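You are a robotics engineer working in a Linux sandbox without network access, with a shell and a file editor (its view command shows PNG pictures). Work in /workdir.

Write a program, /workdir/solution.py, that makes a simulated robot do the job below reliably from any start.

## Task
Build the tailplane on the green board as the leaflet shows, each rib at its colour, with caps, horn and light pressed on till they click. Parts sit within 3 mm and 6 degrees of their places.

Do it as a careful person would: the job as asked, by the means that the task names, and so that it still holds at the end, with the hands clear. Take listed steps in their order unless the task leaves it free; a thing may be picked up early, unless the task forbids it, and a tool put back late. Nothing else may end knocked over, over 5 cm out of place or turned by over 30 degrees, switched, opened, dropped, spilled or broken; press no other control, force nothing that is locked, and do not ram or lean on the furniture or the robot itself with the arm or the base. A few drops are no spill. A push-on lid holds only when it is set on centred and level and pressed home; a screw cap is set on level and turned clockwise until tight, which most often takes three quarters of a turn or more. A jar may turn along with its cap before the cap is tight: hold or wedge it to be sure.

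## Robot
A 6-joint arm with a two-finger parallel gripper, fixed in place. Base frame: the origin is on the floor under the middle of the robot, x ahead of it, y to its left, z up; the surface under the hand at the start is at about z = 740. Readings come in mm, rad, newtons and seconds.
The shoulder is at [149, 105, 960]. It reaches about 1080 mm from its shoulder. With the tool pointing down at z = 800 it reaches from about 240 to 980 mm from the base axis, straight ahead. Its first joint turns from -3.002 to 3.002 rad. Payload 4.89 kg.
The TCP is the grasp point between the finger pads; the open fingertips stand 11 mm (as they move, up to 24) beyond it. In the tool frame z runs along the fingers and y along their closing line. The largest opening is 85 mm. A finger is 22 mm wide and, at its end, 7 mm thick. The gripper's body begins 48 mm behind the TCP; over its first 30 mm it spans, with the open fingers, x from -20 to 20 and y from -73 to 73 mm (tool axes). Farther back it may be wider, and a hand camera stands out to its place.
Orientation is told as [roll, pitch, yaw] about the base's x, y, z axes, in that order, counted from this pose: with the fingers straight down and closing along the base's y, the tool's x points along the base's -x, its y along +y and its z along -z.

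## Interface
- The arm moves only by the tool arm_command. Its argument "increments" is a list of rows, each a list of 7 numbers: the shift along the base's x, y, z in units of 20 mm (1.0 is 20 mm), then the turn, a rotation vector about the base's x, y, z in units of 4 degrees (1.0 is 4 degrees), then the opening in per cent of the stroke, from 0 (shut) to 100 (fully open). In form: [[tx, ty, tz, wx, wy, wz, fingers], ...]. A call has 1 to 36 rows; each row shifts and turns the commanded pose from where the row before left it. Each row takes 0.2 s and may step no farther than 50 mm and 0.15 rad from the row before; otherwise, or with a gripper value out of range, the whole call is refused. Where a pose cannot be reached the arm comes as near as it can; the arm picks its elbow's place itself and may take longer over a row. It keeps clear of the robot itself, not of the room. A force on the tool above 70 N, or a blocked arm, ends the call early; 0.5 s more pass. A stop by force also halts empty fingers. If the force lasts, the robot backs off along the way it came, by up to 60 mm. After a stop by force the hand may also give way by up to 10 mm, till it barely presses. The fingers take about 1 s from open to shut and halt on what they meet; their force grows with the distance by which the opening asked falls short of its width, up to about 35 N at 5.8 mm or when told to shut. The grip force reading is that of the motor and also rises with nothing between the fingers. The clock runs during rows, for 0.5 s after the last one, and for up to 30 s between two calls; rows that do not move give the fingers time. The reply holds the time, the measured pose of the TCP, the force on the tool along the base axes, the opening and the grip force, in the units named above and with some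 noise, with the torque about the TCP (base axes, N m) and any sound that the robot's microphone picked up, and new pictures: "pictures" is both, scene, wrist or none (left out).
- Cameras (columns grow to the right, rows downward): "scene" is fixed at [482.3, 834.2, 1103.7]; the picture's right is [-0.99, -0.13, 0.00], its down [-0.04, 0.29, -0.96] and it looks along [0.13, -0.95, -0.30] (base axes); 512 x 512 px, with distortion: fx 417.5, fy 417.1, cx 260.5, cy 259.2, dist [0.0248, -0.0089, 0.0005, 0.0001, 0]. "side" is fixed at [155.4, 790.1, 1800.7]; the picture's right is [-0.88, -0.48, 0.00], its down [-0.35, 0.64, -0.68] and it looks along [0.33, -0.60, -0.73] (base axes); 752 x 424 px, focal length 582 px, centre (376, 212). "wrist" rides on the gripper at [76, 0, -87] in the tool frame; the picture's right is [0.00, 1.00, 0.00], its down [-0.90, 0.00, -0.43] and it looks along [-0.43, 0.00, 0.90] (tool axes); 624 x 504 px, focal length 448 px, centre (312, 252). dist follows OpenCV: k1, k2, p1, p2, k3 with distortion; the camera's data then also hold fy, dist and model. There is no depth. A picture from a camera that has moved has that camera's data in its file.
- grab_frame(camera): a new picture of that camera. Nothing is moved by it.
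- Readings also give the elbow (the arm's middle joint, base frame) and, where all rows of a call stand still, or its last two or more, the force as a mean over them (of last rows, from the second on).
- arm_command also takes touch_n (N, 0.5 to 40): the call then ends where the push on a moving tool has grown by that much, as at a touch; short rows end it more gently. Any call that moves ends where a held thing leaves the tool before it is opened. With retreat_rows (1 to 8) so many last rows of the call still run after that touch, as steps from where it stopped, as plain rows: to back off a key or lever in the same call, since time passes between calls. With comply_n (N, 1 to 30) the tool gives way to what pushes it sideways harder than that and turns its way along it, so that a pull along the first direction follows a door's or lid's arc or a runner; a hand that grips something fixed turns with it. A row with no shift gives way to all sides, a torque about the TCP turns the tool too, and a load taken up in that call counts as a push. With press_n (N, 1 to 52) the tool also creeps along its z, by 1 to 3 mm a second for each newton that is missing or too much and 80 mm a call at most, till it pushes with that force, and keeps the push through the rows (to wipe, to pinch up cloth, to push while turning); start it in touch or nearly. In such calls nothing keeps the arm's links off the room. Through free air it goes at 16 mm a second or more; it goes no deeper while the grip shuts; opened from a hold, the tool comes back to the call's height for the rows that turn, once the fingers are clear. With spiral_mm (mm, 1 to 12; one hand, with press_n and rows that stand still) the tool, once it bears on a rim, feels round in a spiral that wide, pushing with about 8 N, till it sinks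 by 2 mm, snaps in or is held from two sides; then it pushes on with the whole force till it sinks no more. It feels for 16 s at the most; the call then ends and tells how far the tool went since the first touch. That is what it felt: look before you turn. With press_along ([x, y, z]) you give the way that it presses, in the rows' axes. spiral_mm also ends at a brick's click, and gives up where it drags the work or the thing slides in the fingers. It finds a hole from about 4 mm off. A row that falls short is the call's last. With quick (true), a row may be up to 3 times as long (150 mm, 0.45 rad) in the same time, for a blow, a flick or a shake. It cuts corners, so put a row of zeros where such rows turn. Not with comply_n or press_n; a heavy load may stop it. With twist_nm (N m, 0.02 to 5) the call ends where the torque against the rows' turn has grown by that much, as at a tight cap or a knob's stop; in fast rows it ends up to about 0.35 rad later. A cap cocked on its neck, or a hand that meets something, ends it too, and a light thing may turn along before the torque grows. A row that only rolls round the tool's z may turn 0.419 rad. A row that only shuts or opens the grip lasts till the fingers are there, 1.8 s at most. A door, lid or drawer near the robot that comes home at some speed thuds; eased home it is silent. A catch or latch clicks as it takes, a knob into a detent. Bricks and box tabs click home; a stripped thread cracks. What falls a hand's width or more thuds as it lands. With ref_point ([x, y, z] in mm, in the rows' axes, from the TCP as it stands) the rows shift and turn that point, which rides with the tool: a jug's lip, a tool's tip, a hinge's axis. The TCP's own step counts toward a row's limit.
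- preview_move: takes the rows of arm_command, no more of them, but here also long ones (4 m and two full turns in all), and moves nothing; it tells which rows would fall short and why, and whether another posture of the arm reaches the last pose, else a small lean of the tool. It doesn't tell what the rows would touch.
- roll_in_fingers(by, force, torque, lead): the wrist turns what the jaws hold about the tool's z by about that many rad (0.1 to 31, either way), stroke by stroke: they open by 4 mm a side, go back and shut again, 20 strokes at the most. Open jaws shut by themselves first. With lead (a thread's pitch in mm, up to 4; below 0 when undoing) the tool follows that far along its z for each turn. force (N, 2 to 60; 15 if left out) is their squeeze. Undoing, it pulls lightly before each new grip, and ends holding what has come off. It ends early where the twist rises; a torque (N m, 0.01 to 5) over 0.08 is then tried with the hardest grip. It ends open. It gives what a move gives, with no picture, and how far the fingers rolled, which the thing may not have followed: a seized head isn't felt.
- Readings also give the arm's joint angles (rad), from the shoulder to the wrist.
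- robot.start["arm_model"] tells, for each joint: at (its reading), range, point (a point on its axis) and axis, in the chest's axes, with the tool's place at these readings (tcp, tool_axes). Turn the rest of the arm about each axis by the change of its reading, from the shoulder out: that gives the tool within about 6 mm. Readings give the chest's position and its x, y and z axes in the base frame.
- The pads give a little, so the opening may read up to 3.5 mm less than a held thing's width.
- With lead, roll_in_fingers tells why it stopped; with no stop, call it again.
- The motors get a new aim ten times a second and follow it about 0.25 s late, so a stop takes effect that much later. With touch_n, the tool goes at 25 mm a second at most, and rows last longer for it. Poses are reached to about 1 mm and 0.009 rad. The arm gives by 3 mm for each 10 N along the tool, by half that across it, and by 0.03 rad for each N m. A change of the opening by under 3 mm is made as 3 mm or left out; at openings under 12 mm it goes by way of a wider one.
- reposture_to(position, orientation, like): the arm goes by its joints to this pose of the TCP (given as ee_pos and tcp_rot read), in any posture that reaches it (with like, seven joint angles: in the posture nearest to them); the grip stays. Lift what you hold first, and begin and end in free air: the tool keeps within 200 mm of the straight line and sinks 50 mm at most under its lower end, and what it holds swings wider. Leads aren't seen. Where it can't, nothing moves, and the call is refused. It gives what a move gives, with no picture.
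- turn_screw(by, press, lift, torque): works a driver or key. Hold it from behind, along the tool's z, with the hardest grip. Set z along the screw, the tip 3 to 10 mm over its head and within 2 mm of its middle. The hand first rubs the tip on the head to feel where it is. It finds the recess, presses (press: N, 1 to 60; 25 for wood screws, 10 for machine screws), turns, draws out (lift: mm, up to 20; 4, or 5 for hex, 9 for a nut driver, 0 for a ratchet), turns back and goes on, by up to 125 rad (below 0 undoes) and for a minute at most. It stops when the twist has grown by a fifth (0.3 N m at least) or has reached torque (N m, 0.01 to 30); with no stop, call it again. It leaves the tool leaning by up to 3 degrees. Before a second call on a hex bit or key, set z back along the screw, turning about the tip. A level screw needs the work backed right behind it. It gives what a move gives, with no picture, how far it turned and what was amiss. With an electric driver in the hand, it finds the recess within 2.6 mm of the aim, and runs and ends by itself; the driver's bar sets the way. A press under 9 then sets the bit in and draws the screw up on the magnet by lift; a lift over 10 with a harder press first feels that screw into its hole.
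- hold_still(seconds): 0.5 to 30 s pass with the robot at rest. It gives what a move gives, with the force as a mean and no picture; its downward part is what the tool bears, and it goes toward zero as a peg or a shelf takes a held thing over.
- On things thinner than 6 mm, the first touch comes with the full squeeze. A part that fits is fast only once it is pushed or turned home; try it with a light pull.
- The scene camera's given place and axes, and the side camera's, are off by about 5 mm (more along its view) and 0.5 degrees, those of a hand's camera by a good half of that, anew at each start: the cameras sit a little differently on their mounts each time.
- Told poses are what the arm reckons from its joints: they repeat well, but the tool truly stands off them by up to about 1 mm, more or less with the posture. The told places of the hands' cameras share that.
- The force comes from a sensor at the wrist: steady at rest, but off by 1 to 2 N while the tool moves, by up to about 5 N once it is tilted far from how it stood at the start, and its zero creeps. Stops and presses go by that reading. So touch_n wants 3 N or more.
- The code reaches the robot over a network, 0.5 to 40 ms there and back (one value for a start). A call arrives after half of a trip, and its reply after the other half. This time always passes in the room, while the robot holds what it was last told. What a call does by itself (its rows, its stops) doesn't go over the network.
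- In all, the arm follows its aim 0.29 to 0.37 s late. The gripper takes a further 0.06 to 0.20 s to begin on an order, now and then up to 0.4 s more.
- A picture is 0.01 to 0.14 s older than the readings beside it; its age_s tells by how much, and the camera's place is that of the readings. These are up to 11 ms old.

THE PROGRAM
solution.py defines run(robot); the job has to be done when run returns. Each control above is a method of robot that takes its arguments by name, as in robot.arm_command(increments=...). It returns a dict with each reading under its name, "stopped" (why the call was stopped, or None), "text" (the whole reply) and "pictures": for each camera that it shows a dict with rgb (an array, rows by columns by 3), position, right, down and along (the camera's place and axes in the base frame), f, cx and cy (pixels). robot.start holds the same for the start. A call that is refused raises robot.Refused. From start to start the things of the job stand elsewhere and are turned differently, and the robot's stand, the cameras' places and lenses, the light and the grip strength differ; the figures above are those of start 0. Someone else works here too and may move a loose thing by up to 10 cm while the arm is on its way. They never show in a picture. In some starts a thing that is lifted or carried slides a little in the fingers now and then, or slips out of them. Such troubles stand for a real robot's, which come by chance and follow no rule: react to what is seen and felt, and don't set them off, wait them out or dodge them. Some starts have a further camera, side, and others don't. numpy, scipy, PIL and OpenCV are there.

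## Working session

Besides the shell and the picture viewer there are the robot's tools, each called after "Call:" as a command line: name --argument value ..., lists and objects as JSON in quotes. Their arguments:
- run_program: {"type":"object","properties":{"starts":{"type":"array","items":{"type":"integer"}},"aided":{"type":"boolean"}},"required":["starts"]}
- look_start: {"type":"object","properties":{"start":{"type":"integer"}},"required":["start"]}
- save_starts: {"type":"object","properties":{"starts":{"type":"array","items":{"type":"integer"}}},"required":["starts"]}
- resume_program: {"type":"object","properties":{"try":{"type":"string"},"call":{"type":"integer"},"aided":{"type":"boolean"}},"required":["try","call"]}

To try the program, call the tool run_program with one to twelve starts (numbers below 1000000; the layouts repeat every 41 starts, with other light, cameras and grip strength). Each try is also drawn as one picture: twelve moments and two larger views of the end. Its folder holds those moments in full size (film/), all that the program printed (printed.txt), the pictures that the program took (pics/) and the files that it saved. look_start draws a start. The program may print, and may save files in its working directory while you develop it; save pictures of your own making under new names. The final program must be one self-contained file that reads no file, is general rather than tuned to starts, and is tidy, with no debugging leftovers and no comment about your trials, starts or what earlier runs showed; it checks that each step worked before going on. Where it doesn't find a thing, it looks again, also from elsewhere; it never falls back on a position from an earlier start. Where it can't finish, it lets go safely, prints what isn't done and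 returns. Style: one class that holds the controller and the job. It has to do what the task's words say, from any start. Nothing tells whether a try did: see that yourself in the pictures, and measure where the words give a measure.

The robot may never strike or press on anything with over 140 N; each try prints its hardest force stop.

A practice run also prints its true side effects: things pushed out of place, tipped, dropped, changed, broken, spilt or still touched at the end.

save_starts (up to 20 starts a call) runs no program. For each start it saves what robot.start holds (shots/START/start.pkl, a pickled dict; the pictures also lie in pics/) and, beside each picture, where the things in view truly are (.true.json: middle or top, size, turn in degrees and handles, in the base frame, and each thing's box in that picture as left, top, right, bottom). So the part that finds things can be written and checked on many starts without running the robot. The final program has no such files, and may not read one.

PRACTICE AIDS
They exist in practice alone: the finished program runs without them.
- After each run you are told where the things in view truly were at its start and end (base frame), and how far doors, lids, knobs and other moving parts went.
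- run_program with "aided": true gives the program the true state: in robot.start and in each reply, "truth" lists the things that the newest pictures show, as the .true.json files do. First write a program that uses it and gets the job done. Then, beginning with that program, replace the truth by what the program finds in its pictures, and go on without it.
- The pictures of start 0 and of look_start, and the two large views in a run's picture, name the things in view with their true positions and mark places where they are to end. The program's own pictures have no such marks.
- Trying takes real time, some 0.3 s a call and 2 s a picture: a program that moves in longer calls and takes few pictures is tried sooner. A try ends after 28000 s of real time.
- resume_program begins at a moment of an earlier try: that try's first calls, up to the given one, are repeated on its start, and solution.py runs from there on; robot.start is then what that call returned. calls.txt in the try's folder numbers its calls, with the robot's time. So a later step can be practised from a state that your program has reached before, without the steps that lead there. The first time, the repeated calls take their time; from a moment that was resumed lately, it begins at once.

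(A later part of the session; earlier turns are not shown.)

Call:
run_program --starts '[16,17,18,19,20,21]'

```text
start 16: the program ran to its end; ended at 1064 s after 412 calls; force stops 0; side effects: none; picture: runs/025_start16/film.png
truly, at the start (base frame, mm): main spar middle [595.0, -150.0, 758.0], turned -90.0 degrees; hinge spar middle [639.0, -150.0, 758.0], turned -90.0 degrees; red rib middle [676.0, 204.0, 761.0], turned -90.0 degrees; yellow rib middle [674.0, 93.0, 761.0], turned -90.0 degrees; green rib middle [671.0, 278.0, 761.0], turned -90.0 degrees; blue rib middle [669.0, 167.0, 761.0], turned -90.0 degrees; black rib middle [666.0, 241.0, 761.0], turned -90.0 degrees; white rib middle [664.0, 130.0, 761.0], turned -90.0 degrees; root block middle [922.0, 179.0, 757.0], turned -84.0 degrees; tip block middle [1006.0, 244.0, 760.0], turned -86.0 degrees; hinge bracket middle [1012.0, 35.0, 754.0], turned 48.0 degrees; hinge bracket middle [909.0, 90.0, 754.0], turned -99.0 degrees; elevator middle [783.0, -539.0, 746.0], turned -1.0 degrees; stringer middle [756.0, -380.0, 745.0], turned -7.0 degrees; stringer middle [823.0, -663.0, 745.0], turned 23.0 degrees; leading edge rod middle [775.0, -454.0, 746.0], turned 3.0 degrees
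truly, at the end (base frame, mm): main spar middle [840.0, -150.0, 766.0], turned -90.0 degrees; hinge spar middle [770.0, -150.0, 766.0], turned -90.0 degrees; red rib middle [832.0, -22.0, 775.0], turned -90.0 degrees; yellow rib middle [829.0, -73.0, 775.0], turned -90.0 degrees; green rib middle [827.0, -124.0, 775.0], turned -90.0 degrees; blue rib middle [824.0, -175.0, 775.0], turned -90.0 degrees; black rib middle [822.0, -226.0, 775.0], turned -90.0 degrees; white rib middle [819.0, -277.0, 775.0], turned -90.0 degrees; root block middle [833.0, 1.0, 775.0], turned -90.0 degrees; tip block middle [818.0, -316.0, 778.0], turned -90.0 degrees; hinge bracket middle [744.0, -48.0, 776.0], turned -90.0 degrees; hinge bracket middle [743.0, -252.0, 776.0], turned -90.0 degrees; elevator middle [717.0, -150.0, 774.0], turned -90.0 degrees; stringer middle [841.0, -150.0, 787.0], turned -90.0 degrees; stringer middle [849.0, -728.0, 745.0], turned 22.0 degrees; leading edge rod middle [775.0, -454.0, 746.0], turned 3.0 degrees
Trouble: the fingers missed the rear stringer.
Trouble: the fingers missed the rear stringer.
Trouble: there is no free way.
Trouble: there is no free way.
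Trouble: there is no free way.
Trouble: there is no free way.
Trouble: there is no free way.
Trouble: there is no free way.
Trouble: there is no free way.
Trouble: there is no free way.
Trouble: there is no free way.
Trouble: there is no free way.
Trouble: there is no free way.
Trouble: there is no free way.
Trouble: there is no free way.
Trouble: there is no free way.
Trouble: there is no free way.
Trouble: there is no free way.
Stopped: step 8 of the leaflet could not be finished.
Not in place: rear stringer, leading edge rod, light, horn.

start 17: the program did not end by itself; ended at 52 s after 29 calls; force stops 0; side effects: none; picture: runs/025_start17/film.png
truly, at the start (base frame, mm): main spar middle [645.0, -150.0, 758.0], turned -90.0 degrees; hinge spar middle [689.0, -150.0, 758.0], turned -90.0 degrees; red rib middle [726.0, 204.0, 761.0], turned -90.0 degrees; yellow rib middle [724.0, 93.0, 761.0], turned -90.0 degrees; green rib middle [721.0, 278.0, 761.0], turned -90.0 degrees; blue rib middle [719.0, 167.0, 761.0], turned -90.0 degrees; black rib middle [716.0, 241.0, 761.0], turned -90.0 degrees; white rib middle [714.0, 130.0, 761.0], turned -90.0 degrees; root block middle [921.0, 187.0, 757.0], turned -96.0 degrees; tip block middle [1007.0, 256.0, 760.0], turned 82.0 degrees; hinge bracket middle [997.0, -101.0, 754.0], turned 8.0 degrees; hinge bracket middle [897.0, 83.0, 754.0], turned 63.0 degrees; elevator middle [828.0, -627.0, 746.0], turned 23.0 degrees; stringer middle [941.0, -407.0, 745.0], turned -2.0 degrees; stringer middle [888.0, -374.0, 745.0], turned 0.0 degrees; leading edge rod middle [815.0, -517.0, 746.0], turned -1.0 degrees
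truly, at the end (base frame, mm): main spar middle [645.0, -150.0, 758.0], turned -90.0 degrees; hinge spar middle [689.0, -150.0, 758.0], turned -90.0 degrees; red rib middle [726.0, 204.0, 761.0], turned -90.0 degrees; yellow rib middle [724.0, 93.0, 761.0], turned -90.0 degrees; green rib middle [721.0, 278.0, 761.0], turned -90.0 degrees; blue rib middle [719.0, 167.0, 761.0], turned -90.0 degrees; black rib middle [716.0, 241.0, 761.0], turned -90.0 degrees; white rib middle [714.0, 130.0, 761.0], turned -90.0 degrees; root block middle [921.0, 187.0, 757.0], turned -96.0 degrees; tip block middle [1007.0, 256.0, 760.0], turned 82.0 degrees; hinge bracket middle [997.0, -101.0, 754.0], turned 8.0 degrees; hinge bracket middle [897.0, 83.0, 754.0], turned 63.0 degrees; elevator middle [828.0, -627.0, 746.0], turned 23.0 degrees; stringer middle [941.0, -407.0, 745.0], turned -2.0 degrees; stringer middle [888.0, -374.0, 745.0], turned 0.0 degrees; leading edge rod middle [815.0, -517.0, 746.0], turned -1.0 degrees

start 18: the program ran to its end; ended at 1022 s after 476 calls; force stops 0; side effects: none; picture: runs/025_start18/film.png
truly, at the start (base frame, mm): main spar middle [595.0, 0.0, 758.0], turned -90.0 degrees; hinge spar middle [639.0, 0.0, 758.0], turned -90.0 degrees; red rib middle [676.0, 354.0, 761.0], turned -90.0 degrees; yellow rib middle [674.0, 243.0, 761.0], turned -90.0 degrees; green rib middle [671.0, 428.0, 761.0], turned -90.0 degrees; blue rib middle [669.0, 317.0, 761.0], turned -90.0 degrees; black rib middle [666.0, 391.0, 761.0], turned -90.0 degrees; white rib middle [664.0, 280.0, 761.0], turned -90.0 degrees; root block middle [876.0, 337.0, 757.0], turned -85.0 degrees; tip block middle [885.0, 414.0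, 760.0], turned -86.0 degrees; hinge bracket middle [962.0, 250.0, 754.0], turned -155.0 degrees; hinge bracket middle [864.0, 256.0, 754.0], turned -7.0 degrees; elevator middle [880.0, -487.0, 746.0], turned 176.0 degrees; stringer middle [826.0, -232.0, 745.0], turned 1.0 degrees; stringer middle [923.0, -273.0, 745.0], turned 175.0 degrees; leading edge rod middle [819.0, -378.0, 746.0], turned -12.0 degrees
truly, at the end (base frame, mm): main spar middle [840.0, 0.0, 766.0], turned -90.0 degrees; hinge spar middle [770.0, 0.0, 766.0], turned -90.0 degrees; red rib middle [832.0, 127.0, 775.0], turned -90.0 degrees; yellow rib middle [829.0, 77.0, 775.0], turned -90.0 degrees; green rib middle [826.0, 26.0, 775.0], turned -90.0 degrees; blue rib middle [824.0, -25.0, 775.0], turned -90.0 degrees; black rib middle [821.0, -76.0, 775.0], turned -90.0 degrees; white rib middle [818.0, -128.0, 775.0], turned -90.0 degrees; root block middle [833.0, 151.0, 775.0], turned -90.0 degrees; tip block middle [817.0, -167.0, 778.0], turned -90.0 degrees; hinge bracket middle [744.0, 101.0, 776.0], turned -90.0 degrees; hinge bracket middle [743.0, -102.0, 776.0], turned -90.0 degrees; elevator middle [717.0, 0.0, 774.0], turned -90.0 degrees; stringer middle [840.0, -1.0, 787.0], turned -90.0 degrees; stringer middle [770.0, 1.0, 788.0], turned 90.0 degrees; leading edge rod middle [890.0, 0.0, 772.0], turned -96.0 degrees
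Trouble: the green rib slipped out of the fingers.
The tailplane is built.

start 19: the program did not end by itself; ended at 138 s after 61 calls; force stops 0; side effects: none; picture: runs/025_start19/film.png
truly, at the start (base frame, mm): main spar middle [545.0, -100.0, 758.0], turned -90.0 degrees; hinge spar middle [589.0, -100.0, 758.0], turned -90.0 degrees; red rib middle [626.0, 254.0, 761.0], turned -90.0 degrees; yellow rib middle [624.0, 143.0, 761.0], turned -90.0 degrees; green rib middle [621.0, 328.0, 761.0], turned -90.0 degrees; blue rib middle [619.0, 217.0, 761.0], turned -90.0 degrees; black rib middle [616.0, 291.0, 761.0], turned -90.0 degrees; white rib middle [614.0, 180.0, 761.0], turned -90.0 degrees; root block middle [797.0, 167.0, 757.0], turned -60.0 degrees; tip block middle [813.0, 318.0, 760.0], turned -92.0 degrees; hinge bracket middle [915.0, 94.0, 754.0], turned 4.0 degrees; hinge bracket middle [894.0, -148.0, 754.0], turned 8.0 degrees; elevator middle [701.0, -606.0, 746.0], turned -132.0 degrees; stringer middle [862.0, -348.0, 745.0], turned 4.0 degrees; stringer middle [760.0, -396.0, 745.0], turned -3.0 degrees; leading edge rod middle [740.0, -431.0, 750.0], turned 0.0 degrees
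truly, at the end (base frame, mm): main spar middle [790.0, -100.0, 766.0], turned -90.0 degrees; hinge spar middle [589.0, -100.0, 758.0], turned -90.0 degrees; red rib middle [626.0, 254.0, 761.0], turned -90.0 degrees; yellow rib middle [624.0, 143.0, 761.0], turned -90.0 degrees; green rib middle [621.0, 328.0, 761.0], turned -90.0 degrees; blue rib middle [619.0, 217.0, 761.0], turned -90.0 degrees; black rib middle [616.0, 291.0, 761.0], turned -90.0 degrees; white rib middle [614.0, 180.0, 761.0], turned -90.0 degrees; root block middle [797.0, 167.0, 757.0], turned -60.0 degrees; tip block middle [813.0, 318.0, 760.0], turned -92.0 degrees; hinge bracket middle [915.0, 94.0, 754.0], turned 4.0 degrees; hinge bracket middle [894.0, -148.0, 754.0], turned 8.0 degrees; elevator middle [701.0, -606.0, 746.0], turned -132.0 degrees; stringer middle [862.0, -348.0, 745.0], turned 4.0 degrees; stringer middle [760.0, -396.0, 745.0], turned -3.0 degrees; leading edge rod middle [740.0, -431.0, 750.0], turned 0.0 degrees
Trouble: the hinge spar slipped out of the fingers.

start 20: the program ran to its end; ended at 1079 s after 529 calls; force stops 0; side effects: none; picture: runs/025_start20/film.png
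truly, at the start (base frame, mm): main spar middle [595.0, -150.0, 758.0], turned -90.0 degrees; hinge spar middle [639.0, -150.0, 758.0], turned -90.0 degrees; red rib middle [676.0, 204.0, 761.0], turned -90.0 degrees; yellow rib middle [674.0, 93.0, 761.0], turned -90.0 degrees; green rib middle [671.0, 278.0, 761.0], turned -90.0 degrees; blue rib middle [669.0, 167.0, 761.0], turned -90.0 degrees; black rib middle [666.0, 241.0, 761.0], turned -90.0 degrees; white rib middle [664.0, 130.0, 761.0], turned -90.0 degrees; root block middle [947.0, 181.0, 757.0], turned -83.0 degrees; tip block middle [883.0, 267.0, 760.0], turned -95.0 degrees; hinge bracket middle [847.0, 87.0, 754.0], turned -106.0 degrees; hinge bracket middle [950.0, 105.0, 754.0], turned -116.0 degrees; elevator middle [761.0, -668.0, 746.0], turned -86.0 degrees; stringer middle [769.0, -377.0, 745.0], turned -9.0 degrees; stringer middle [880.0, -442.0, 745.0], turned 0.0 degrees; leading edge rod middle [790.0, -481.0, 750.0], turned 0.0 degrees
truly, at the end (base frame, mm): main spar middle [840.0, -150.0, 766.0], turned -90.0 degrees; hinge spar middle [770.0, -150.0, 766.0], turned -90.0 degrees; red rib middle [832.0, -23.0, 775.0], turned -90.0 degrees; yellow rib middle [829.0, -74.0, 775.0], turned -90.0 degrees; green rib middle [827.0, -124.0, 775.0], turned -90.0 degrees; blue rib middle [824.0, -175.0, 775.0], turned -90.0 degrees; black rib middle [822.0, -226.0, 775.0], turned -90.0 degrees; white rib middle [819.0, -278.0, 775.0], turned -90.0 degrees; root block middle [833.0, 1.0, 775.0], turned -90.0 degrees; tip block middle [818.0, -317.0, 778.0], turned -90.0 degrees; hinge bracket middle [744.0, -47.0, 776.0], turned -91.0 degrees; hinge bracket middle [743.0, -251.0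, 776.0], turned -91.0 degrees; elevator middle [717.0, -148.0, 774.0], turned -90.0 degrees; stringer middle [841.0, -149.0, 787.0], turned -90.0 degrees; stringer middle [770.0, -150.0, 788.0], turned -90.0 degrees; leading edge rod middle [890.0, -151.0, 772.0], turned -96.0 degrees
Trouble: the root bracket slipped out of the fingers.
Trouble: the leading edge rod slipped out of the fingers.
Trouble: the horn slipped out of the fingers.
Trouble: the horn slipped out of the fingers.
The tailplane is built.

start 21: the program ran to its end; ended at 965 s after 436 calls; force stops 0; side effects: none; picture: runs/025_start21/film.png
truly, at the start (base frame, mm): main spar middle [645.0, -100.0, 758.0], turned -90.0 degrees; hinge spar middle [619.0, -71.0, 754.0], turned 89.0 degrees; red rib middle [726.0, 254.0, 761.0], turned -90.0 degrees; yellow rib middle [724.0, 143.0, 761.0], turned -90.0 degrees; green rib middle [721.0, 328.0, 761.0], turned -90.0 degrees; blue rib middle [719.0, 217.0, 761.0], turned -90.0 degrees; black rib middle [716.0, 291.0, 761.0], turned -90.0 degrees; white rib middle [714.0, 180.0, 761.0], turned -90.0 degrees; root block middle [979.0, 142.0, 757.0], turned -150.0 degrees; tip block middle [919.0, 292.0, 760.0], turned 72.0 degrees; hinge bracket middle [865.0, 197.0, 754.0], turned -73.0 degrees; hinge bracket middle [861.0, 141.0, 754.0], turned 97.0 degrees; elevator middle [911.0, -525.0, 746.0], turned -3.0 degrees; stringer middle [819.0, -322.0, 745.0], turned -180.0 degrees; stringer middle [850.0, -373.0, 745.0], turned 172.0 degrees; leading edge rod middle [840.0, -431.0, 750.0], turned 0.0 degrees
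truly, at the end (base frame, mm): main spar middle [890.0, -100.0, 766.0], turned -90.0 degrees; hinge spar middle [820.0, -100.0, 766.0], turned 90.0 degrees; red rib middle [881.0, 28.0, 775.0], turned -90.0 degrees; yellow rib middle [879.0, -24.0, 775.0], turned -90.0 degrees; green rib middle [877.0, -75.0, 775.0], turned -90.0 degrees; blue rib middle [874.0, -126.0, 775.0], turned -90.0 degrees; black rib middle [872.0, -176.0, 775.0], turned -90.0 degrees; white rib middle [869.0, -227.0, 775.0], turned -90.0 degrees; root block middle [882.0, 51.0, 775.0], turned -90.0 degrees; tip block middle [869.0, -267.0, 778.0], turned -90.0 degrees; hinge bracket middle [793.0, 1.0, 776.0], turned -89.0 degrees; hinge bracket middle [794.0, -203.0, 776.0], turned -89.0 degrees; elevator middle [767.0, -101.0, 774.0], turned -90.0 degrees; stringer middle [890.0, -100.0, 787.0], turned 90.0 degrees; stringer middle [820.0, -100.0, 788.0], turned 90.0 degrees; leading edge rod middle [940.0, -100.0, 772.0], turned -96.0 degrees
Trouble: the fingers missed the tip block.
The tailplane is built.
```

```bash
cd /workdir; for s in 17 19; do echo "--- $s"; tail -22 runs/025_start$s/log.txt | cut -c1-190; cat runs/025_start$s/printed.txt | tail -5 | cut -c1-200; tail -2 runs/025_start$s/calls.txt; ls runs/025_start$s; done; nproc; free -m
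```

```text
--- 17
calibrated [ 855.7 -149.6  752.6    0.     0.   -89.8] [ 0.2 -1.9  2.   0.5 -0.4 -0.5] 0.88
leaflet 0.71 [-17.3 208.1 -11.6  -0.   -0.   -0.7]
   #29 locate main spar         0.43 [  -0. -210.    6.] up [0.0, 0.0, 1.0] yaw -0 6s
   #29 locate hinge spar        0.62 [  -0. -166.    6.] up [-0.0, -0.0, 1.0] yaw -0 0s
   #29 locate red rib           0.71 [-354. -128.    9.] up [0.0, 0.0, 1.0] yaw 90 1s
   #29 locate yellow rib        0.73 [-243. -131.    9.] up [0.0, 0.0, 1.0] yaw 90 0s
   #29 locate green rib         0.74 [-428. -133.    9.] up [0.0, -0.0, 1.0] yaw 90 0s
   #29 locate blue rib          0.67 [-317. -136.    9.] up [0.0, 0.0, 1.0] yaw 90 0s
   #29 locate black rib         0.67 [-391. -138.    9.] up [-0.0, -0.0, 1.0] yaw 90 0s
   #29 locate white rib         0.61 [-280. -142.    9.] up [0.0, 0.0, 1.0] yaw 90 0s
   #29 locate tip block         0.82 [-406.  152.    8.] up [0.0, 0.0, 1.0] yaw -98 2s
   #29 locate root bracket      0.86 [-49. 142.   2.] up [-0.0, -0.0, 1.0] yaw -172 2s
   #29 locate tip bracket       0.81 [-233.   42.    2.] up [-0.0, -0.0, 1.0] yaw -117 2s
   #29 locate elevator          0.83 [477. -29.  -6.] up [-0.0, -0.0, 1.0] yaw 113 2s
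28 51.6 s arm_command
29 51.6 s grab_frame
calls.txt
film
film.png
log.txt
pics
printed.txt
solution.py
start.pkl
--- 19
   #29 locate front stringer    0.91 [248. 106.  -7.] up [-0.0, -0.0, 1.0] yaw 94 1s
   #29 locate rear stringer     0.71 [296.   4.  -6.] up [0.0, -0.0, 1.0] yaw 87 1s
   #29 locate leading edge rod  0.73 [331. -17.  -2.] up [-0.0, -0.0, 1.0] yaw 90 0s
   #29 locate light             0.74 [ 453. -207.   -2.] up [0.0, -0.0, 1.0] yaw 0 1s
   #29 locate horn              0.80 [ 389. -220.   -5.] up [-0.0, 0.98, -0.21] yaw -151 3s
   #29 locate root block        0.79 [-267.   42.    5.] up [-0.0, -0.0, 1.0] yaw 120 2s
== main spar (after #29, t=49)
   plan cost 0.7 w 9 open 23 tip [ 0.  0. 13.] lean 0 0  goal [ 0. 35.  0.  0.  0.  0.] 1.1s
   #31 confirm sup 0.45 col 1.00 [ 0.   1.  -0.  -0.   0.   0.1]
   #36 took w 8.7
   #38 gauge sup 0.49 col 1.00 [ 1.  -0.2 -2.1  0.   1.5 -0. ] +- [0.3 0.1 0.4 0.4 0.4 0.1] w 8.7 0.2s
   offset board sup 0.65 col 1.00 [ 0.1  0.3  0.2  0.   0.  -0.1]
      #41 {'touch_n': 9} tcp [ 1.5 35.1 37. ] F [ 0.5 -0.3  4.5] T [-10.  44.   2.] w 8.7  
   lower drop 0 short 1.1 off [-0.3 -0.3  1.1  0.2  0.7 -0.1]
== hinge spar (after #43, t=103)
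   plan cost 0.7 w 9 open 23 tip [ 0.  0. 13.] lean 0 0  goal [  0. -35.   0.   0.   0.   0.] 1.0s
   #45 confirm sup 0.56 col 1.00 [ 0.5 -0.2 -0.  -0.   0.   0. ]
   #51 took w 8.7
      #52 {} tcp [   0.8 -161.    71.4] F [-0.3 -0.2 -0.4] T [ 3. -6. -6.] w 0.0 stopped in row 4: the held thing left the tool; the commanded pose is now the measured one 
   !! #52 follow: the hinge spar slipped out of the fingers 
   !! #52 put: the hinge spar slipped out of the fingers 
   find_again hinge spar [   0.2 -166.3   19.5]
Trouble: the hinge spar slipped out of the fingers.
60 137.8 s arm_command
61 137.8 s grab_frame
calls.txt
film
film.png
fits
log.txt
pics
printed.txt
solution.py
start.pkl
state029.pkl
state043.pkl
state053.pkl
2
               total        used        free      shared  buff/cache   available
Mem:            3984         291        3775          13          85        3693
Swap:              0           0           0
```

```bash
cd /workdir; awk '/== rear stringer/,0' runs/025_start16/log.txt | cut -c1-200 | sed 's/  */ /g' | head -48; grep -h leaflet runs/025*/log.txt
```

```text
== rear stringer (after #320, t=678)
 plan cost 27.6 w 10 open 19 tip [-95. 0. 6.5] lean 20 0 skew goal [ 0. -35. 30. 0. 0. 0.] 4.8s
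 #322 confirm sup 0.81 col 1.00 [-0.6 0.3 0. 0. -0. -0.2]
 #326 {} tcp [544. -74. 22.9] F [-1.4 -0.2 0. ] T [ 4. -15. -1.] w 0.0 stopped in row 1: the held thing left the tool; the commanded pose is now the measured one 
 !! #328 take: the fingers missed the rear stringer [0.0, 18.9, 18.9]
 find_again rear stringer [513.4 16.3 -6.5]
 #333 locate rear stringer 0.76 [510. 14. -7.] up [-0.0, 0.0, 1.0] yaw 114 1s
== rear stringer (after #333, t=716)
 plan cost 36.0 w 10 open 42 tip [50. 0. 9.5] lean 41 40 skew goal [ 0. -35. 30. 0. 0. 180.] 6.5s
 #335 confirm sup 0.73 col 1.00 [-0.4 -0.3 -0. 0. -0. 0. ]
 #339 {} tcp [489.4 43.7 25.1] F [-2.6 -0.4 -2.4] T [ 30. -25. -27.] w 0.0 stopped in row 1: the held thing left the tool; the commanded pose is now the measured one 
 !! #341 take: the fingers missed the rear stringer [0.0, 42.4, 42.4]
 find_again rear stringer [510.1 14.1 -6.7]
 #346 locate rear stringer 0.77 [578. 42. -7.] up [0.0, 0.0, 1.0] yaw 112 1s
== rear stringer (after #346, t=755)
 !! #346 next_carry: there is no way to grip the rear stringer 
 !! #346 take: there is no way to grip the rear stringer 
 #346 shove rear stringer
 !! #346 shove: there is no free way 
 find_again rear stringer [590. 35.7 -6.6]
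 #349 locate rear stringer 0.76 [578. 42. -7.] up [-0.0, -0.0, 1.0] yaw 112 0s
== rear stringer (after #349, t=771)
 !! #349 next_carry: there is no way to grip the rear stringer 
 !! #349 take: there is no way to grip the rear stringer 
 #349 shove rear stringer
 !! #349 shove: there is no free way 
 find_again rear stringer [591.3 44.8 -6.5]
 #352 locate rear stringer 0.75 [578. 42. -7.] up [-0.0, -0.0, 1.0] yaw 112 1s
== rear stringer (after #352, t=785)
 !! #352 next_carry: there is no way to grip the rear stringer 
 !! #352 take: there is no way to grip the rear stringer 
 #352 shove rear stringer
 !! #352 shove: there is no free way 
 find_again rear stringer [586.9 32.3 -6.5]
 #355 locate rear stringer 0.77 [579. 42. -7.] up [-0.0, -0.0, 1.0] yaw 112 1s
== rear stringer (after #355, t=802)
 !! #355 next_carry: there is no way to grip the rear stringer 
 !! #355 take: there is no way to grip the rear stringer 
 #355 shove rear stringer
 !! #355 shove: there is no free way 
 #362 misfit main spar 2.0 [ 0.4 -1.1 1.6 -3. -0.1 -0. ] 3 
 #362 misfit root bracket 2.4 [ 1. 0.2 1.9 0.8 0.7 -0.1] 3 
 #362 misfit tip bracket 1.8 [-0.3 -0. 1.6 0.9 -0.8 -0.2] 3 
 #362 misfit front stringer 0.8 [0. 0. 0. 0. 0. 0.] 3 
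 check 5s
 find_again rear stringer [600.5 38.9 -6.5]
 #364 locate rear stringer 0.73 [579. 42. -7.] up [-0.0, -0.0, 1.0] yaw 112 0s
== rear stringer (after #364, t=840)
leaflet 0.67 [120.5 174.9 -12.    0.   -0.   -2. ]
leaflet 0.71 [-17.3 208.1 -11.6  -0.   -0.   -0.7]
leaflet 0.61 [ -3.4 215.7 -12.    0.   -0.   -2.6]
leaflet 0.75 [-35.8 208.2 -12.    0.   -0.   -1. ]
leaflet 0.76 [  3.1 165.2 -11.8  -0.    0.  -11. ]
leaflet 0.69 [-10.6 205.9 -12.    0.   -0.    1.1]
```

```bash
cd /workdir; sed -n 110,303p src/c_vision.py
```

```text
        cells = np.dstack([*np.meshgrid(xs, ys), np.full((len(ys), len(xs)), height)])
        points = apply(inv(self.camera), cells)
        pixels = self.pixels(points)
        distance = np.linalg.norm(points, axis=-1)
        steepness = (self.camera[2, 3] - height) / distance
        seen = (sample(np.float32(~self.hand), pixels) > 0.99) & (points[..., 2] > 20)
        return sample(image, pixels), np.float32(seen * steepness ** 6 * (400 / distance) ** 2)

    def ground(self, height):
        """Where the ray of each pixel meets a level plane."""
        rays = np.dstack([*np.meshgrid(self.xs, self.ys), np.ones(self.size)]) @ self.camera[:3, :3].T
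        steps = (height - self.camera[2, 3]) / np.minimum(rays[..., 2:], -1e-3)
        return self.camera[:3, 3] + rays * steps

    def likeness(self, material):
        """How much each pixel looks like a material, from 0 to 1."""
        if material not in self._likeness:
            level, redness, warmth = np.moveaxis(cv2.blur(self.tones, (2, 2)), -1, 0)
            saturation = np.hypot(redness, warmth)
            if material in HUES:
                hue, tolerance, least, most = HUES[material]
                off = np.abs(wrap(np.degrees(np.arctan2(warmth, redness)) - hue))
                like = (ramp(off, 1.7 * tolerance, tolerance) * ramp(saturation, 0.75 * least, least)
                        * ramp(saturation, 1.25 * most, most))
            else:
                on_board = np.all(np.abs(self.ground(0)[..., :2]) < BOARD_HALF, axis=-1)
                grey = (saturation < 0.12) & ~self.hand & ~on_board
                usual = np.median(np.r_[level[grey], np.log(130)])
                bare = np.float32(grey & (level > usual - 0.5) & (level < usual + 0.3))
                total, share = (cv2.blur(a, (81, 81)) for a in (bare * level, bare))
                lighter = level - (total + 0.05 * usual) / (share + 0.05)
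                limits = {"white": (0.1 - 0.35 * on_board, 0.3 - 0.35 * on_board), "black": (-0.2, -0.7), "ink": (0.45, 0.2)}[material]
                like = ramp(saturation, 0.3, 0.18) * ramp(lighter, *limits)
            self._likeness[material] = np.float32(like * ~self.hand)
        return self._likeness[material]

    def slopes(self, scale):
        """The tones' gradients along the columns and rows, as heights of steps."""
        if scale not in self._slopes:
            blurred = cv2.GaussianBlur(self.tones, (0, 0), 0.7 * scale)
            gain = 1.75 * np.hypot(0.7 * scale, 0.9) / 8
            self._slopes[scale] = [cv2.Sobel(blurred, cv2.CV_32F, *d, scale=gain)
                                   for d in ((1, 0), (0, 1))]
        return self._slopes[scale]


def sample(image, pixels, border=0):
    maps = pixels.astype(np.float32)
    return cv2.remap(image, maps[..., 0], maps[..., 1], cv2.INTER_LINEAR, borderValue=border)


def ramp(value, zero, one):
    return np.clip((value - zero) / (one - zero), 0, 1)


class Outline:
    """The edge points of a shape that a view should show, and the step expected at each."""

    def __init__(self, view, shape, place, backdrop, most=500):
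        self.view = view
        self.canvas = canvas = Canvas(view, backdrop).draw(shape, place, SELF)
        points = apply(place, shape.points)
        rays = unit(points)
        facing = [np.einsum("ij,ij->i", n @ place[:3, :3].T, rays) for n in (shape.side1, shape.side2)]
        rim = (facing[0] < 0) != (facing[1] < 0)
        crease = shape.sharp & (np.maximum(*facing) < 0)
        pixels = view.pixels(points)
        within = np.all((pixels > 5) & (pixels < np.array(view.size[::-1]) - 6), axis=1)
        ids = np.flatnonzero((rim | crease) & within & (points[:, 2] > 20))
        col, row = np.round(pixels[ids]).astype(int).T
        farthest = cv2.erode(canvas.nearness, np.ones((3, 3)))[row, col]
        ids = ids[(farthest * (points[ids, 2] - 0.6) < 1) & ~view.hand[row, col]]
        along = view.pixels(points[ids] + 0.5 * shape.tangents[ids] @ place[:3, :3].T) - pixels[ids]
        extent = 2 * np.linalg.norm(along, axis=1) * shape.lengths[ids]
        if len(ids) > most:
            keep = np.random.default_rng(0).choice(len(ids), most, replace=False)
            ids, along, extent = ids[keep], along[keep], extent[keep] * len(ids) / most
        self.points = shape.points[ids]
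        self.pixels = pixels[ids]
        self.along = unit(along)
        self.across = self.along[:, ::-1] * (1, -1)
        sides = [tuple(np.round(self.pixels + s * self.across).astype(int).T[::-1]) for s in (2.0, -2.0)]
        ahead, behind = (canvas.material[side] for side in sides)
        shading = canvas.light[sides[0]] - canvas.light[sides[1]]
        shaded = (ahead == behind) & (np.abs(shading) > 40)
        step = TONES[ahead] - TONES[behind]
        strength = np.linalg.norm(step[:, 1:], axis=1)
        self.coloured = ramp(strength, 0.1, 0.25) * (ahead != HOLE) * (behind != HOLE)
        self.colour_step = unit(step[:, 1:])
        dark = np.isin(ahead, (BLACK, HOLE)) != np.isin(behind, (BLACK, HOLE))
        self.bright_step = np.sign(step[:, 0]) * dark + np.sign(shading) * shaded
        self.distinct = (ahead != behind)
        self.weights = np.minimum(extent, 30) * np.select([self.distinct, shaded], [1.0, 0.6], 0.2)

    def response(self, offsets, scale):
        """How much the picture looks like each edge at the given offsets from it."""
        gx, gy = (sample(g, self.pixels[:, None] + offsets) for g in self.view.slopes(scale))
        slope = gx * self.across[:, None, :1] + gy * self.across[:, None, 1:]
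        colour = np.maximum(np.einsum("ijk,ik->ij", slope[..., 1:], self.colour_step), 0)
        sign = self.bright_step[:, None]
        bright = np.where(sign == 0, np.abs(slope[..., 0]), np.maximum(slope[..., 0] * sign, 0))
        share = self.coloured[:, None]
        return share * colour * 2.0 + (1 - 0.8 * share) * bright

    def measure(self, reach):
        """The offset of the likeliest edge across each point, and how strong that edge is."""
        steps = np.arange(-reach - 0.5, reach + 0.51, 0.5)
        line = steps[None, :, None] * self.across[:, None]
        profile = np.mean([self.response(line + s * self.along[:, None], 1) for s in (-1, 0, 1)], 0)
        left, mid, right = profile[:, :-2], profile[:, 1:-1], profile[:, 2:]
        peaks = (mid >= left) & (mid > right)
        merit = peaks * mid / (mid + 0.15) * np.exp(-0.5 * (steps[1:-1] / (0.6 * reach)) ** 2)
        best = np.arange(len(profile)), merit.argmax(1)
        bend = np.minimum(left[best] - 2 * mid[best] + right[best], -1e-6)
        fine = np.clip(0.5 * (left[best] - right[best]) / bend, -1, 1)
        return steps[1:-1][best[1]] + 0.5 * fine, ramp(mid[best], 0.02, 0.12) * peaks[best]


@dataclass
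class Match:
    """Fitted parameters, their uncertainty, and the share of the edges that the pictures bear out."""
    x: np.ndarray
    spread: np.ndarray
    support: float
    extent: float
    outlines: list


def align(shape, scenes, place, sigma, search=None, start=None, rounds=3):
    """Fits the parameters x of a shape's pose to the edges in some views.

    scenes lists (view, canvas of everything else); place(x, view) is the shape's pose in the
    camera's frame; sigma is how far each parameter may be expected from zero; search maps up to
    three parameters to the range that is combed through first.  The first three parameters are
    shifts; the edges that fix the worse borne out of the first two count for half of the support.
    """
    sigma = np.asarray(sigma, float)
    x = np.zeros(len(sigma)) if start is None else np.array(start, float)

    def trace(most):
        found = [Outline(view, shape, place(x, view), backdrop, most) for view, backdrop in scenes]
        return [o for o in found if len(o.points) > 3]

    def motion(outline):
        """The pixels of an outline at x and their derivatives."""
        at = [outline.view.pixels(apply(place(x + d, outline.view), outline.points))
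              for d in np.vstack([np.zeros(len(x)), 0.01 * np.eye(len(x))])]
        return at[0], np.stack([(p - at[0]) / 0.01 for p in at[1:]], -1)

    keys, ranges = list(search or {}), np.array(list((search or {}).values()), float)
    while keys:
        outlines = trace(400 // len(scenes))
        if not outlines:
            break
        slopes = [motion(o)[1][..., keys] for o in outlines]
        rates = np.percentile(np.linalg.norm(np.vstack(slopes), axis=1), 85, axis=0) + 1e-6
        scale = int(2 ** np.clip(np.ceil(np.log2((rates * ranges).max() / 9)), 0, 3))
        counts = np.clip(np.ceil(rates * ranges / scale), 1, 12).astype(int)
        trials = np.array(list(itertools.product(
            *[np.linspace(-r, r, 2 * n + 1) for r, n in zip(ranges, counts if len(keys) < 4 else [2] * 6)])), np.float32)
        cells = np.mgrid[-16:17, -16:17].reshape(2, -1).T[:, ::-1]
        score = np.zeros(len(trials))
        for outline, slope in zip(outlines, slopes):
            patch = outline.response(scale * cells[None], scale)
            patch = patch / (patch + 0.2)
            moves = np.clip(np.rint(slope.astype(np.float32) @ trials.T / scale), -16, 16).astype(int) + 16
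            score += outline.weights @ np.take_along_axis(patch, moves[:, 1] * 33 + moves[:, 0], 1)
        x[keys] += trials[np.argmax(score * (1 - 0.01 * np.square(trials / ranges).sum(1)))]
        if scale == 1 and (len(keys) < 4 or counts.max() < 3):
            break
        ranges = np.minimum(ranges, 2.0 * ranges / counts) if len(keys) < 4 else 0.55 * ranges

    spread, support, extent, outlines = sigma, 0.0, 0.0, []
    for reach in [3.0] * (rounds - 2) + [2.0, 1.5]:
        outlines = trace(500)
        if not outlines:
            break
        offsets, strength = map(np.concatenate, zip(*[o.measure(reach) for o in outlines]))
        slope = np.vstack([np.einsum("ij,ijk->ik", o.across, motion(o)[1]) for o in outlines])
        weights = np.concatenate([o.weights for o in outlines])
        step = np.zeros(len(x))
        for _ in range(6):
            miss = offsets - slope @ step
            trust = 0.1 * weights * strength / (1 + (miss / (0.4 * reach)) ** 2) ** 2
            normal = slope.T @ (slope * trust[:, None]) + np.diag(sigma ** -2)
            step = np.linalg.solve(normal, slope.T @ (trust * offsets) - x / sigma ** 2)
        x = x + step
        spread, extent = np.sqrt(np.diag(np.linalg.inv(normal))), weights.sum()
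        borne = strength * ramp(np.abs(miss), 1.4, 0.7)
        bearing = weights[:, None] * unit(slope[:, :3])[:, :2] ** 2
        support = (weights @ borne / extent + ((borne @ bearing + 3) / (bearing.sum(0) + 10)).min()) / 2
    return Match(x, spread, support, extent, outlines)
```

```bash
cd /workdir/dev; ls | tr '\n' ' '; echo; cat cover.py; grep -l "true.json" *.py | tr '\n' ' '; cat ../src/*.py | sed -n 1209,1212p; grep -h "skew" ../runs/0{1[4-9],2}*/log.txt | wc -l; for f in ../runs/0{1[4-9],2}*/log.txt; do grep -A4 -H "skew" $f | grep -E "skew|took|missed|met" | sed 's/.*runs.//; s/.log.txt//; s/goal.*//; s/  */ /g' | tr '\n' ' ' | sed 's/$/\n/' | cut -c1-420; done
```

```text
base.py cal0.py cover.py dbg.py det0.pkl det1.pkl det8.pkl e1.py e2.py e3.py e4.py e5.py e6.py e7.py e8.py e9.py ed.py fall.py falls.pkl fits.py h0.npy hunt_015_start10.pkl hunt_015_start4.pkl hunt_015_start9.pkl hunt_016_start0.pkl hunt_016_start2.pkl lg.sh lib.py meas.py mem.py p.py rect.py res.py rp.py sm.sh st.py t1.py t10.py t11.py t12.py t13.py t14.py t15.py t16.py t17.py t18.py t19.py t2.py t20.py t21.py t22.py t23.py t24.py t3.py t4.py t5.py t6.py t7.py t8.py t9.py tp.py truth.py x1.py x2.py 
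"""cover.py regex [part of n] : plans for the simulated landings"""
from fall import *
from t19 import desc
import re
cases=pickle.load(open('falls.pkl','rb')); half=int(sys.argv[2]) if len(sys.argv)>2 else None
def name(c): return NAMES[c[1]]
NAMES=[p.name for p in make_parts()]
for i,(tag,k,q) in enumerate(cases):
    if not (re.search(sys.argv[1],NAMES[k]) or str(i) in sys.argv[1].split(',')) or (half is not None and i%2!=half): continue
    b,p=scene(tag,k); p.pose=q; t0=time.time()
    try: pl=b.next_carry(p); d=desc(b,p,pl)+(' WALL' if pl.wall else '')
    except Trouble: d='NOWAY'
    print(i,tag[4:],p.name,apply(q,p.shape.middle).round().astype(int).tolist(),'up',(100*q[2,:3]).round().astype(int).tolist(),'yaw %.0f'%heading(q[:,0]),d,'%.0fs'%(time.time()-t0),flush=True)
truth.py         one, two = (eyes @ np.float32(n[ids].T) > np.sum(n[ids] * points, 1) for n in (shape.side1, shape.side2))
        cells, seen = self.look_up(x, y, z)
        dx, dy = tx - tz * x / z, ty - tz * y / z
        weights = (np.float32(one != two) + np.float32(0.3 * shape.sharp[ids]) * (one & two)) * np.hypot(dx, dy) * seen
14
014_start8: plan cost 14.8 w 20 open 52 tip [60. 0. 19.] lean 36 30 skew  014_start8- #176 took w 19.9 014_start8: plan cost 18.9 w 51 open 83 tip [ 4. -15.4 22.5] lean 22 0 skew  014_start8- !! #298 take: the fingers missed the tip block 
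015_start10: plan cost 21.3 w 18 open 50 tip [-7.6 0. 10.5] lean 41 40 skew  015_start10- #277 took w 18.0 
017_start5: plan cost 25.5 w 34 open 43 tip [18. 1.5 17. ] lean 22 10 skew  017_start5- !! #131 take: the fingers missed the red rib 017_start5: plan cost 17.0 w 34 open 66 tip [23. -3. 17.] lean 26 0 skew  017_start5- !! #147 take: the fingers missed the red rib 
020_start7: plan cost 17.6 w 51 open 83 tip [ 8. -15.4 22.5] lean 15 0 skew  020_start7- !! #246 take: the fingers missed the tip block 020_start7: plan cost 17.6 w 51 open 83 tip [ 8. -15.4 22.5] lean 14 0 skew  020_start7- !! #263 take: the fingers missed the tip block 
021_start12: plan cost 20.5 w 34 open 66 tip [28. 1.5 17. ] lean 17 0 skew  021_start12- !! #105 take: the fingers missed the red rib 
022_start12: plan cost 35.5 w 28 open 60 tip [-123.6 -1.5 14. ] lean 24 10 skew  022_start12- !! #73 take: the fingers missed the main spar 022_start12: plan cost 45.1 w 28 open 50 tip [142.8 -0. 14. ] lean 38 30 skew  022_start12- !! #93 take: the fingers missed the main spar 022_start12: plan cost 31.9 w 28 open 37 tip [126. 1.5 14. ] lean 20 0 skew  022_start12- #112 took w 29.4 
023_start14: plan cost 28.7 w 12 open 17 tip [-100. 0. 6.] lean 14 10 skew  023_start14- #942 took w 11.5 
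025_start16: plan cost 27.6 w 10 open 19 tip [-95. 0. 6.5] lean 20 0 skew  025_start16- !! #328 take: the fingers missed the rear stringer [0.0, 18.9, 18.9] 025_start16: plan cost 36.0 w 10 open 42 tip [50. 0. 9.5] lean 41 40 skew  025_start16- !! #341 take: the fingers missed the rear stringer [0.0, 42.4, 42.4] 
```

```bash
cd /workdir/dev; cat truth.py; sed -n 1,40p fall.py; head -12 t19.py; ls ../shots | tr '\n' ' '
```

```text
import json,glob,pickle,numpy as np
def things(s):
    seen={}
    for f in sorted(glob.glob(f'/workdir/shots/{s}/pics/*.true.json')):
        for t in json.load(open(f))['things']:
            seen[(t['name'],tuple(t['centre']))]=t
    return list(seen.values())
def frame(s):
    """bench frame: origin board centre, u along span (root->tip), v chordwise (away from robot)"""
    T=things(s)
    off={'hinge spar':(0,-166),'main spar':(0,-210),'red rib':(-354,-129),'green rib':(-428,-134),'white rib':(-280,-141)}
    c=[]
    for t in T:
        if t['name'] in off:
            a=np.radians(t['yaw']); u=np.array([np.cos(a),np.sin(a)]); v=np.array([-u[1],u[0]])
            o=off[t['name']]
            c.append([*(np.array(t['centre'][:2])-u*o[0]-v*o[1]),t['yaw']])
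    return np.median(c,0)
if __name__=='__main__':
  for s in range(28):
    f=frame(s); a=np.radians(f[2]); u=np.array([np.cos(a),np.sin(a)]); v=np.array([-u[1],u[0]])
    p=pickle.load(open(f'/workdir/shots/{s}/start.pkl','rb'))
    print('==',s,f.round(),p['ee_pos'],p['tcp_rot'],list(p['pictures']),p['joint angles'])
    o=[]
    for t in things(s):
        d=np.array(t['centre'][:2])-f[:2]
        o.append('%s(%d,%d,%d;%d%s)'%(t['name'][:7],d@u,d@v,t['centre'][2],(t['yaw']-f[2]+180)%360-180,' T%d'%t['tilt'] if t['tilt'] else ''))
    print(' '.join(x for x in o if not any(x.startswith(k) for k in ['red rib(-35','yellow (-24','green r(-42','blue ri(-31','black r(-39','white r(-28','white r(-27']) or not x.endswith(';0)')))
"""plausible landing poses, by letting a part down and rolling it about its contacts"""
from rp import *
import sys
TAGS='014_start0 014_start2 014_start8 015_start10 015_start4 015_start9 017_start3 017_start5 019_start6 019_start7 021_start11 021_start12'.split()
def scene(tag,k):
    b=at(tag,29)
    for q in b.parts[:k]: q.pose,q.placed=q.seat,True
    return b,b.parts[k]
def fall(b,p,rng):
    share=rng.uniform(0.05,0.95); s=p.shape
    a=p.pose; g=min((p.seat@pose(yaw=y) for y in p.turns),key=lambda t:np.abs(difference(a,t)[3:]).sum())
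    path=sweep(pose(apply(a,s.middle),rot=DOWN),pose(apply(g,s.middle),rot=DOWN),b.shoulder)
    xy=path[int(share*(len(path)-1))][:3,3]+rng.normal(0,12,3)
    R=moved(a,difference(a,g)*share)[:3,:3]
    R=turn(Z,rng.normal(0,12))@R@turn(X,rng.normal(0,40))@turn(Y,rng.normal(0,8 if s.length>60 else 50))
    com=s.skin.mean(0); pts=np.float32(s.skin[rng.permutation(len(s.skin))[:1500]]-com); pts=np.vstack([pts,np.float32(s.corners-com)])
    low=xy-330; H=height_map(b.obstacles(p),low,xy+330)
    def down(Rs,c):
        w=np.einsum('nij,pj->npi',np.float32(Rs),pts,optimize=True)
        ij=[np.clip(np.int32((w[...,i]+np.float32(c[:,i:i+1]-low[i]))/RELIEF_CELL+0.5),0,H.shape[i]-1) for i in(0,1)]
        d=H[ij[0],ij[1]]-w[...,2]; z=d.max(1); return z,w,d
    c=xy.copy(); z,w,d=down(R[None],c[None]); c[2]=z[0]; w,d=w[0],d[0]; idle=0
    for it in range(400):
        con=w[d>c[2]-0.5]; n=48
        piv=con[rng.integers(len(con),size=n)]
        ax=rng.normal(size=(n,3))*(1,1,0.3); 
        ax=np.where(rng.random((n,1))<0.5,unit(con[rng.integers(len(con),size=n)]-piv+1e-3*ax)*rng.choice([-1,1],(n,1)),unit(ax))
        r=Rotation.from_rotvec(ax*np.radians(np.exp(rng.uniform(-1,1.8,(n,1)))))
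        slide=rng.normal(0,0.7,(n,3))*(1,1,0)*(rng.random((n,1))<0.4)
        cs=c+piv-r.apply(piv)+slide; Rs=r.as_matrix()@R
        z,ws,ds=down(Rs,cs); gain=c[2]-z-0.3*np.linalg.norm(slide,axis=1)
        i=gain.argmax()
        if gain[i]>0.01: R,c,w,d=Rs[i],np.r_[cs[i,:2],z[i]],ws[i],ds[i]; idle=0
        else:
            idle+=1
            if idle>5: break
    return p.righted(pose(c,rot=R)@pose(-com))
if __name__=='__main__':
    rng=np.random.default_rng(1); cases=[]
    for tag in TAGS:
from rp import *
import sys,re
def desc(b,p,pl):
    if pl.goal is None: return '[%.0f PINCH w%.0f/%.0f tip%s lean %.0f side %.0f]'%(pl.cost,pl.grip.width,pl.opening,apply(pl.hold,Z*fingertip(pl.grip.width)).round().astype(int).tolist(),lean(p.pose@pl.grasp),np.degrees(np.arcsin((p.pose@pl.grasp)[2,1])))
    tip=apply(pl.hold,Z*fingertip(pl.grip.width))
    return '[%.0f ax%d w%.0f/%.0f tip%s lean %.0f>%.0f%s -> %s]'%(pl.cost,pl.grip.axis,pl.grip.width,pl.opening,tip.round().astype(int).tolist(),lean(p.pose@pl.grasp),lean(pl.goal@pl.hold),' skew' if not np.allclose(pl.hold,pl.grasp) else '','SEAT' if pl.seating else 'up%s at%s'%(pl.goal[2,:3].round().astype(int).tolist(),apply(pl.goal,p.shape.middle)[:2].round().astype(int).tolist()))
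def chain(b,p):
    out=[]; t0=time.time(); keep=p.pose
    for k in range(6):
        try: pl=b.next_carry(p)
        except Trouble as e: out.append('NO WAY'); break
        out.append(desc(b,p,pl))
0 1 10 11 12 13 14 15 16 17 18 19 2 20 21 22 23 24 25 26 27 3 4 5 6 7 8 9 
```

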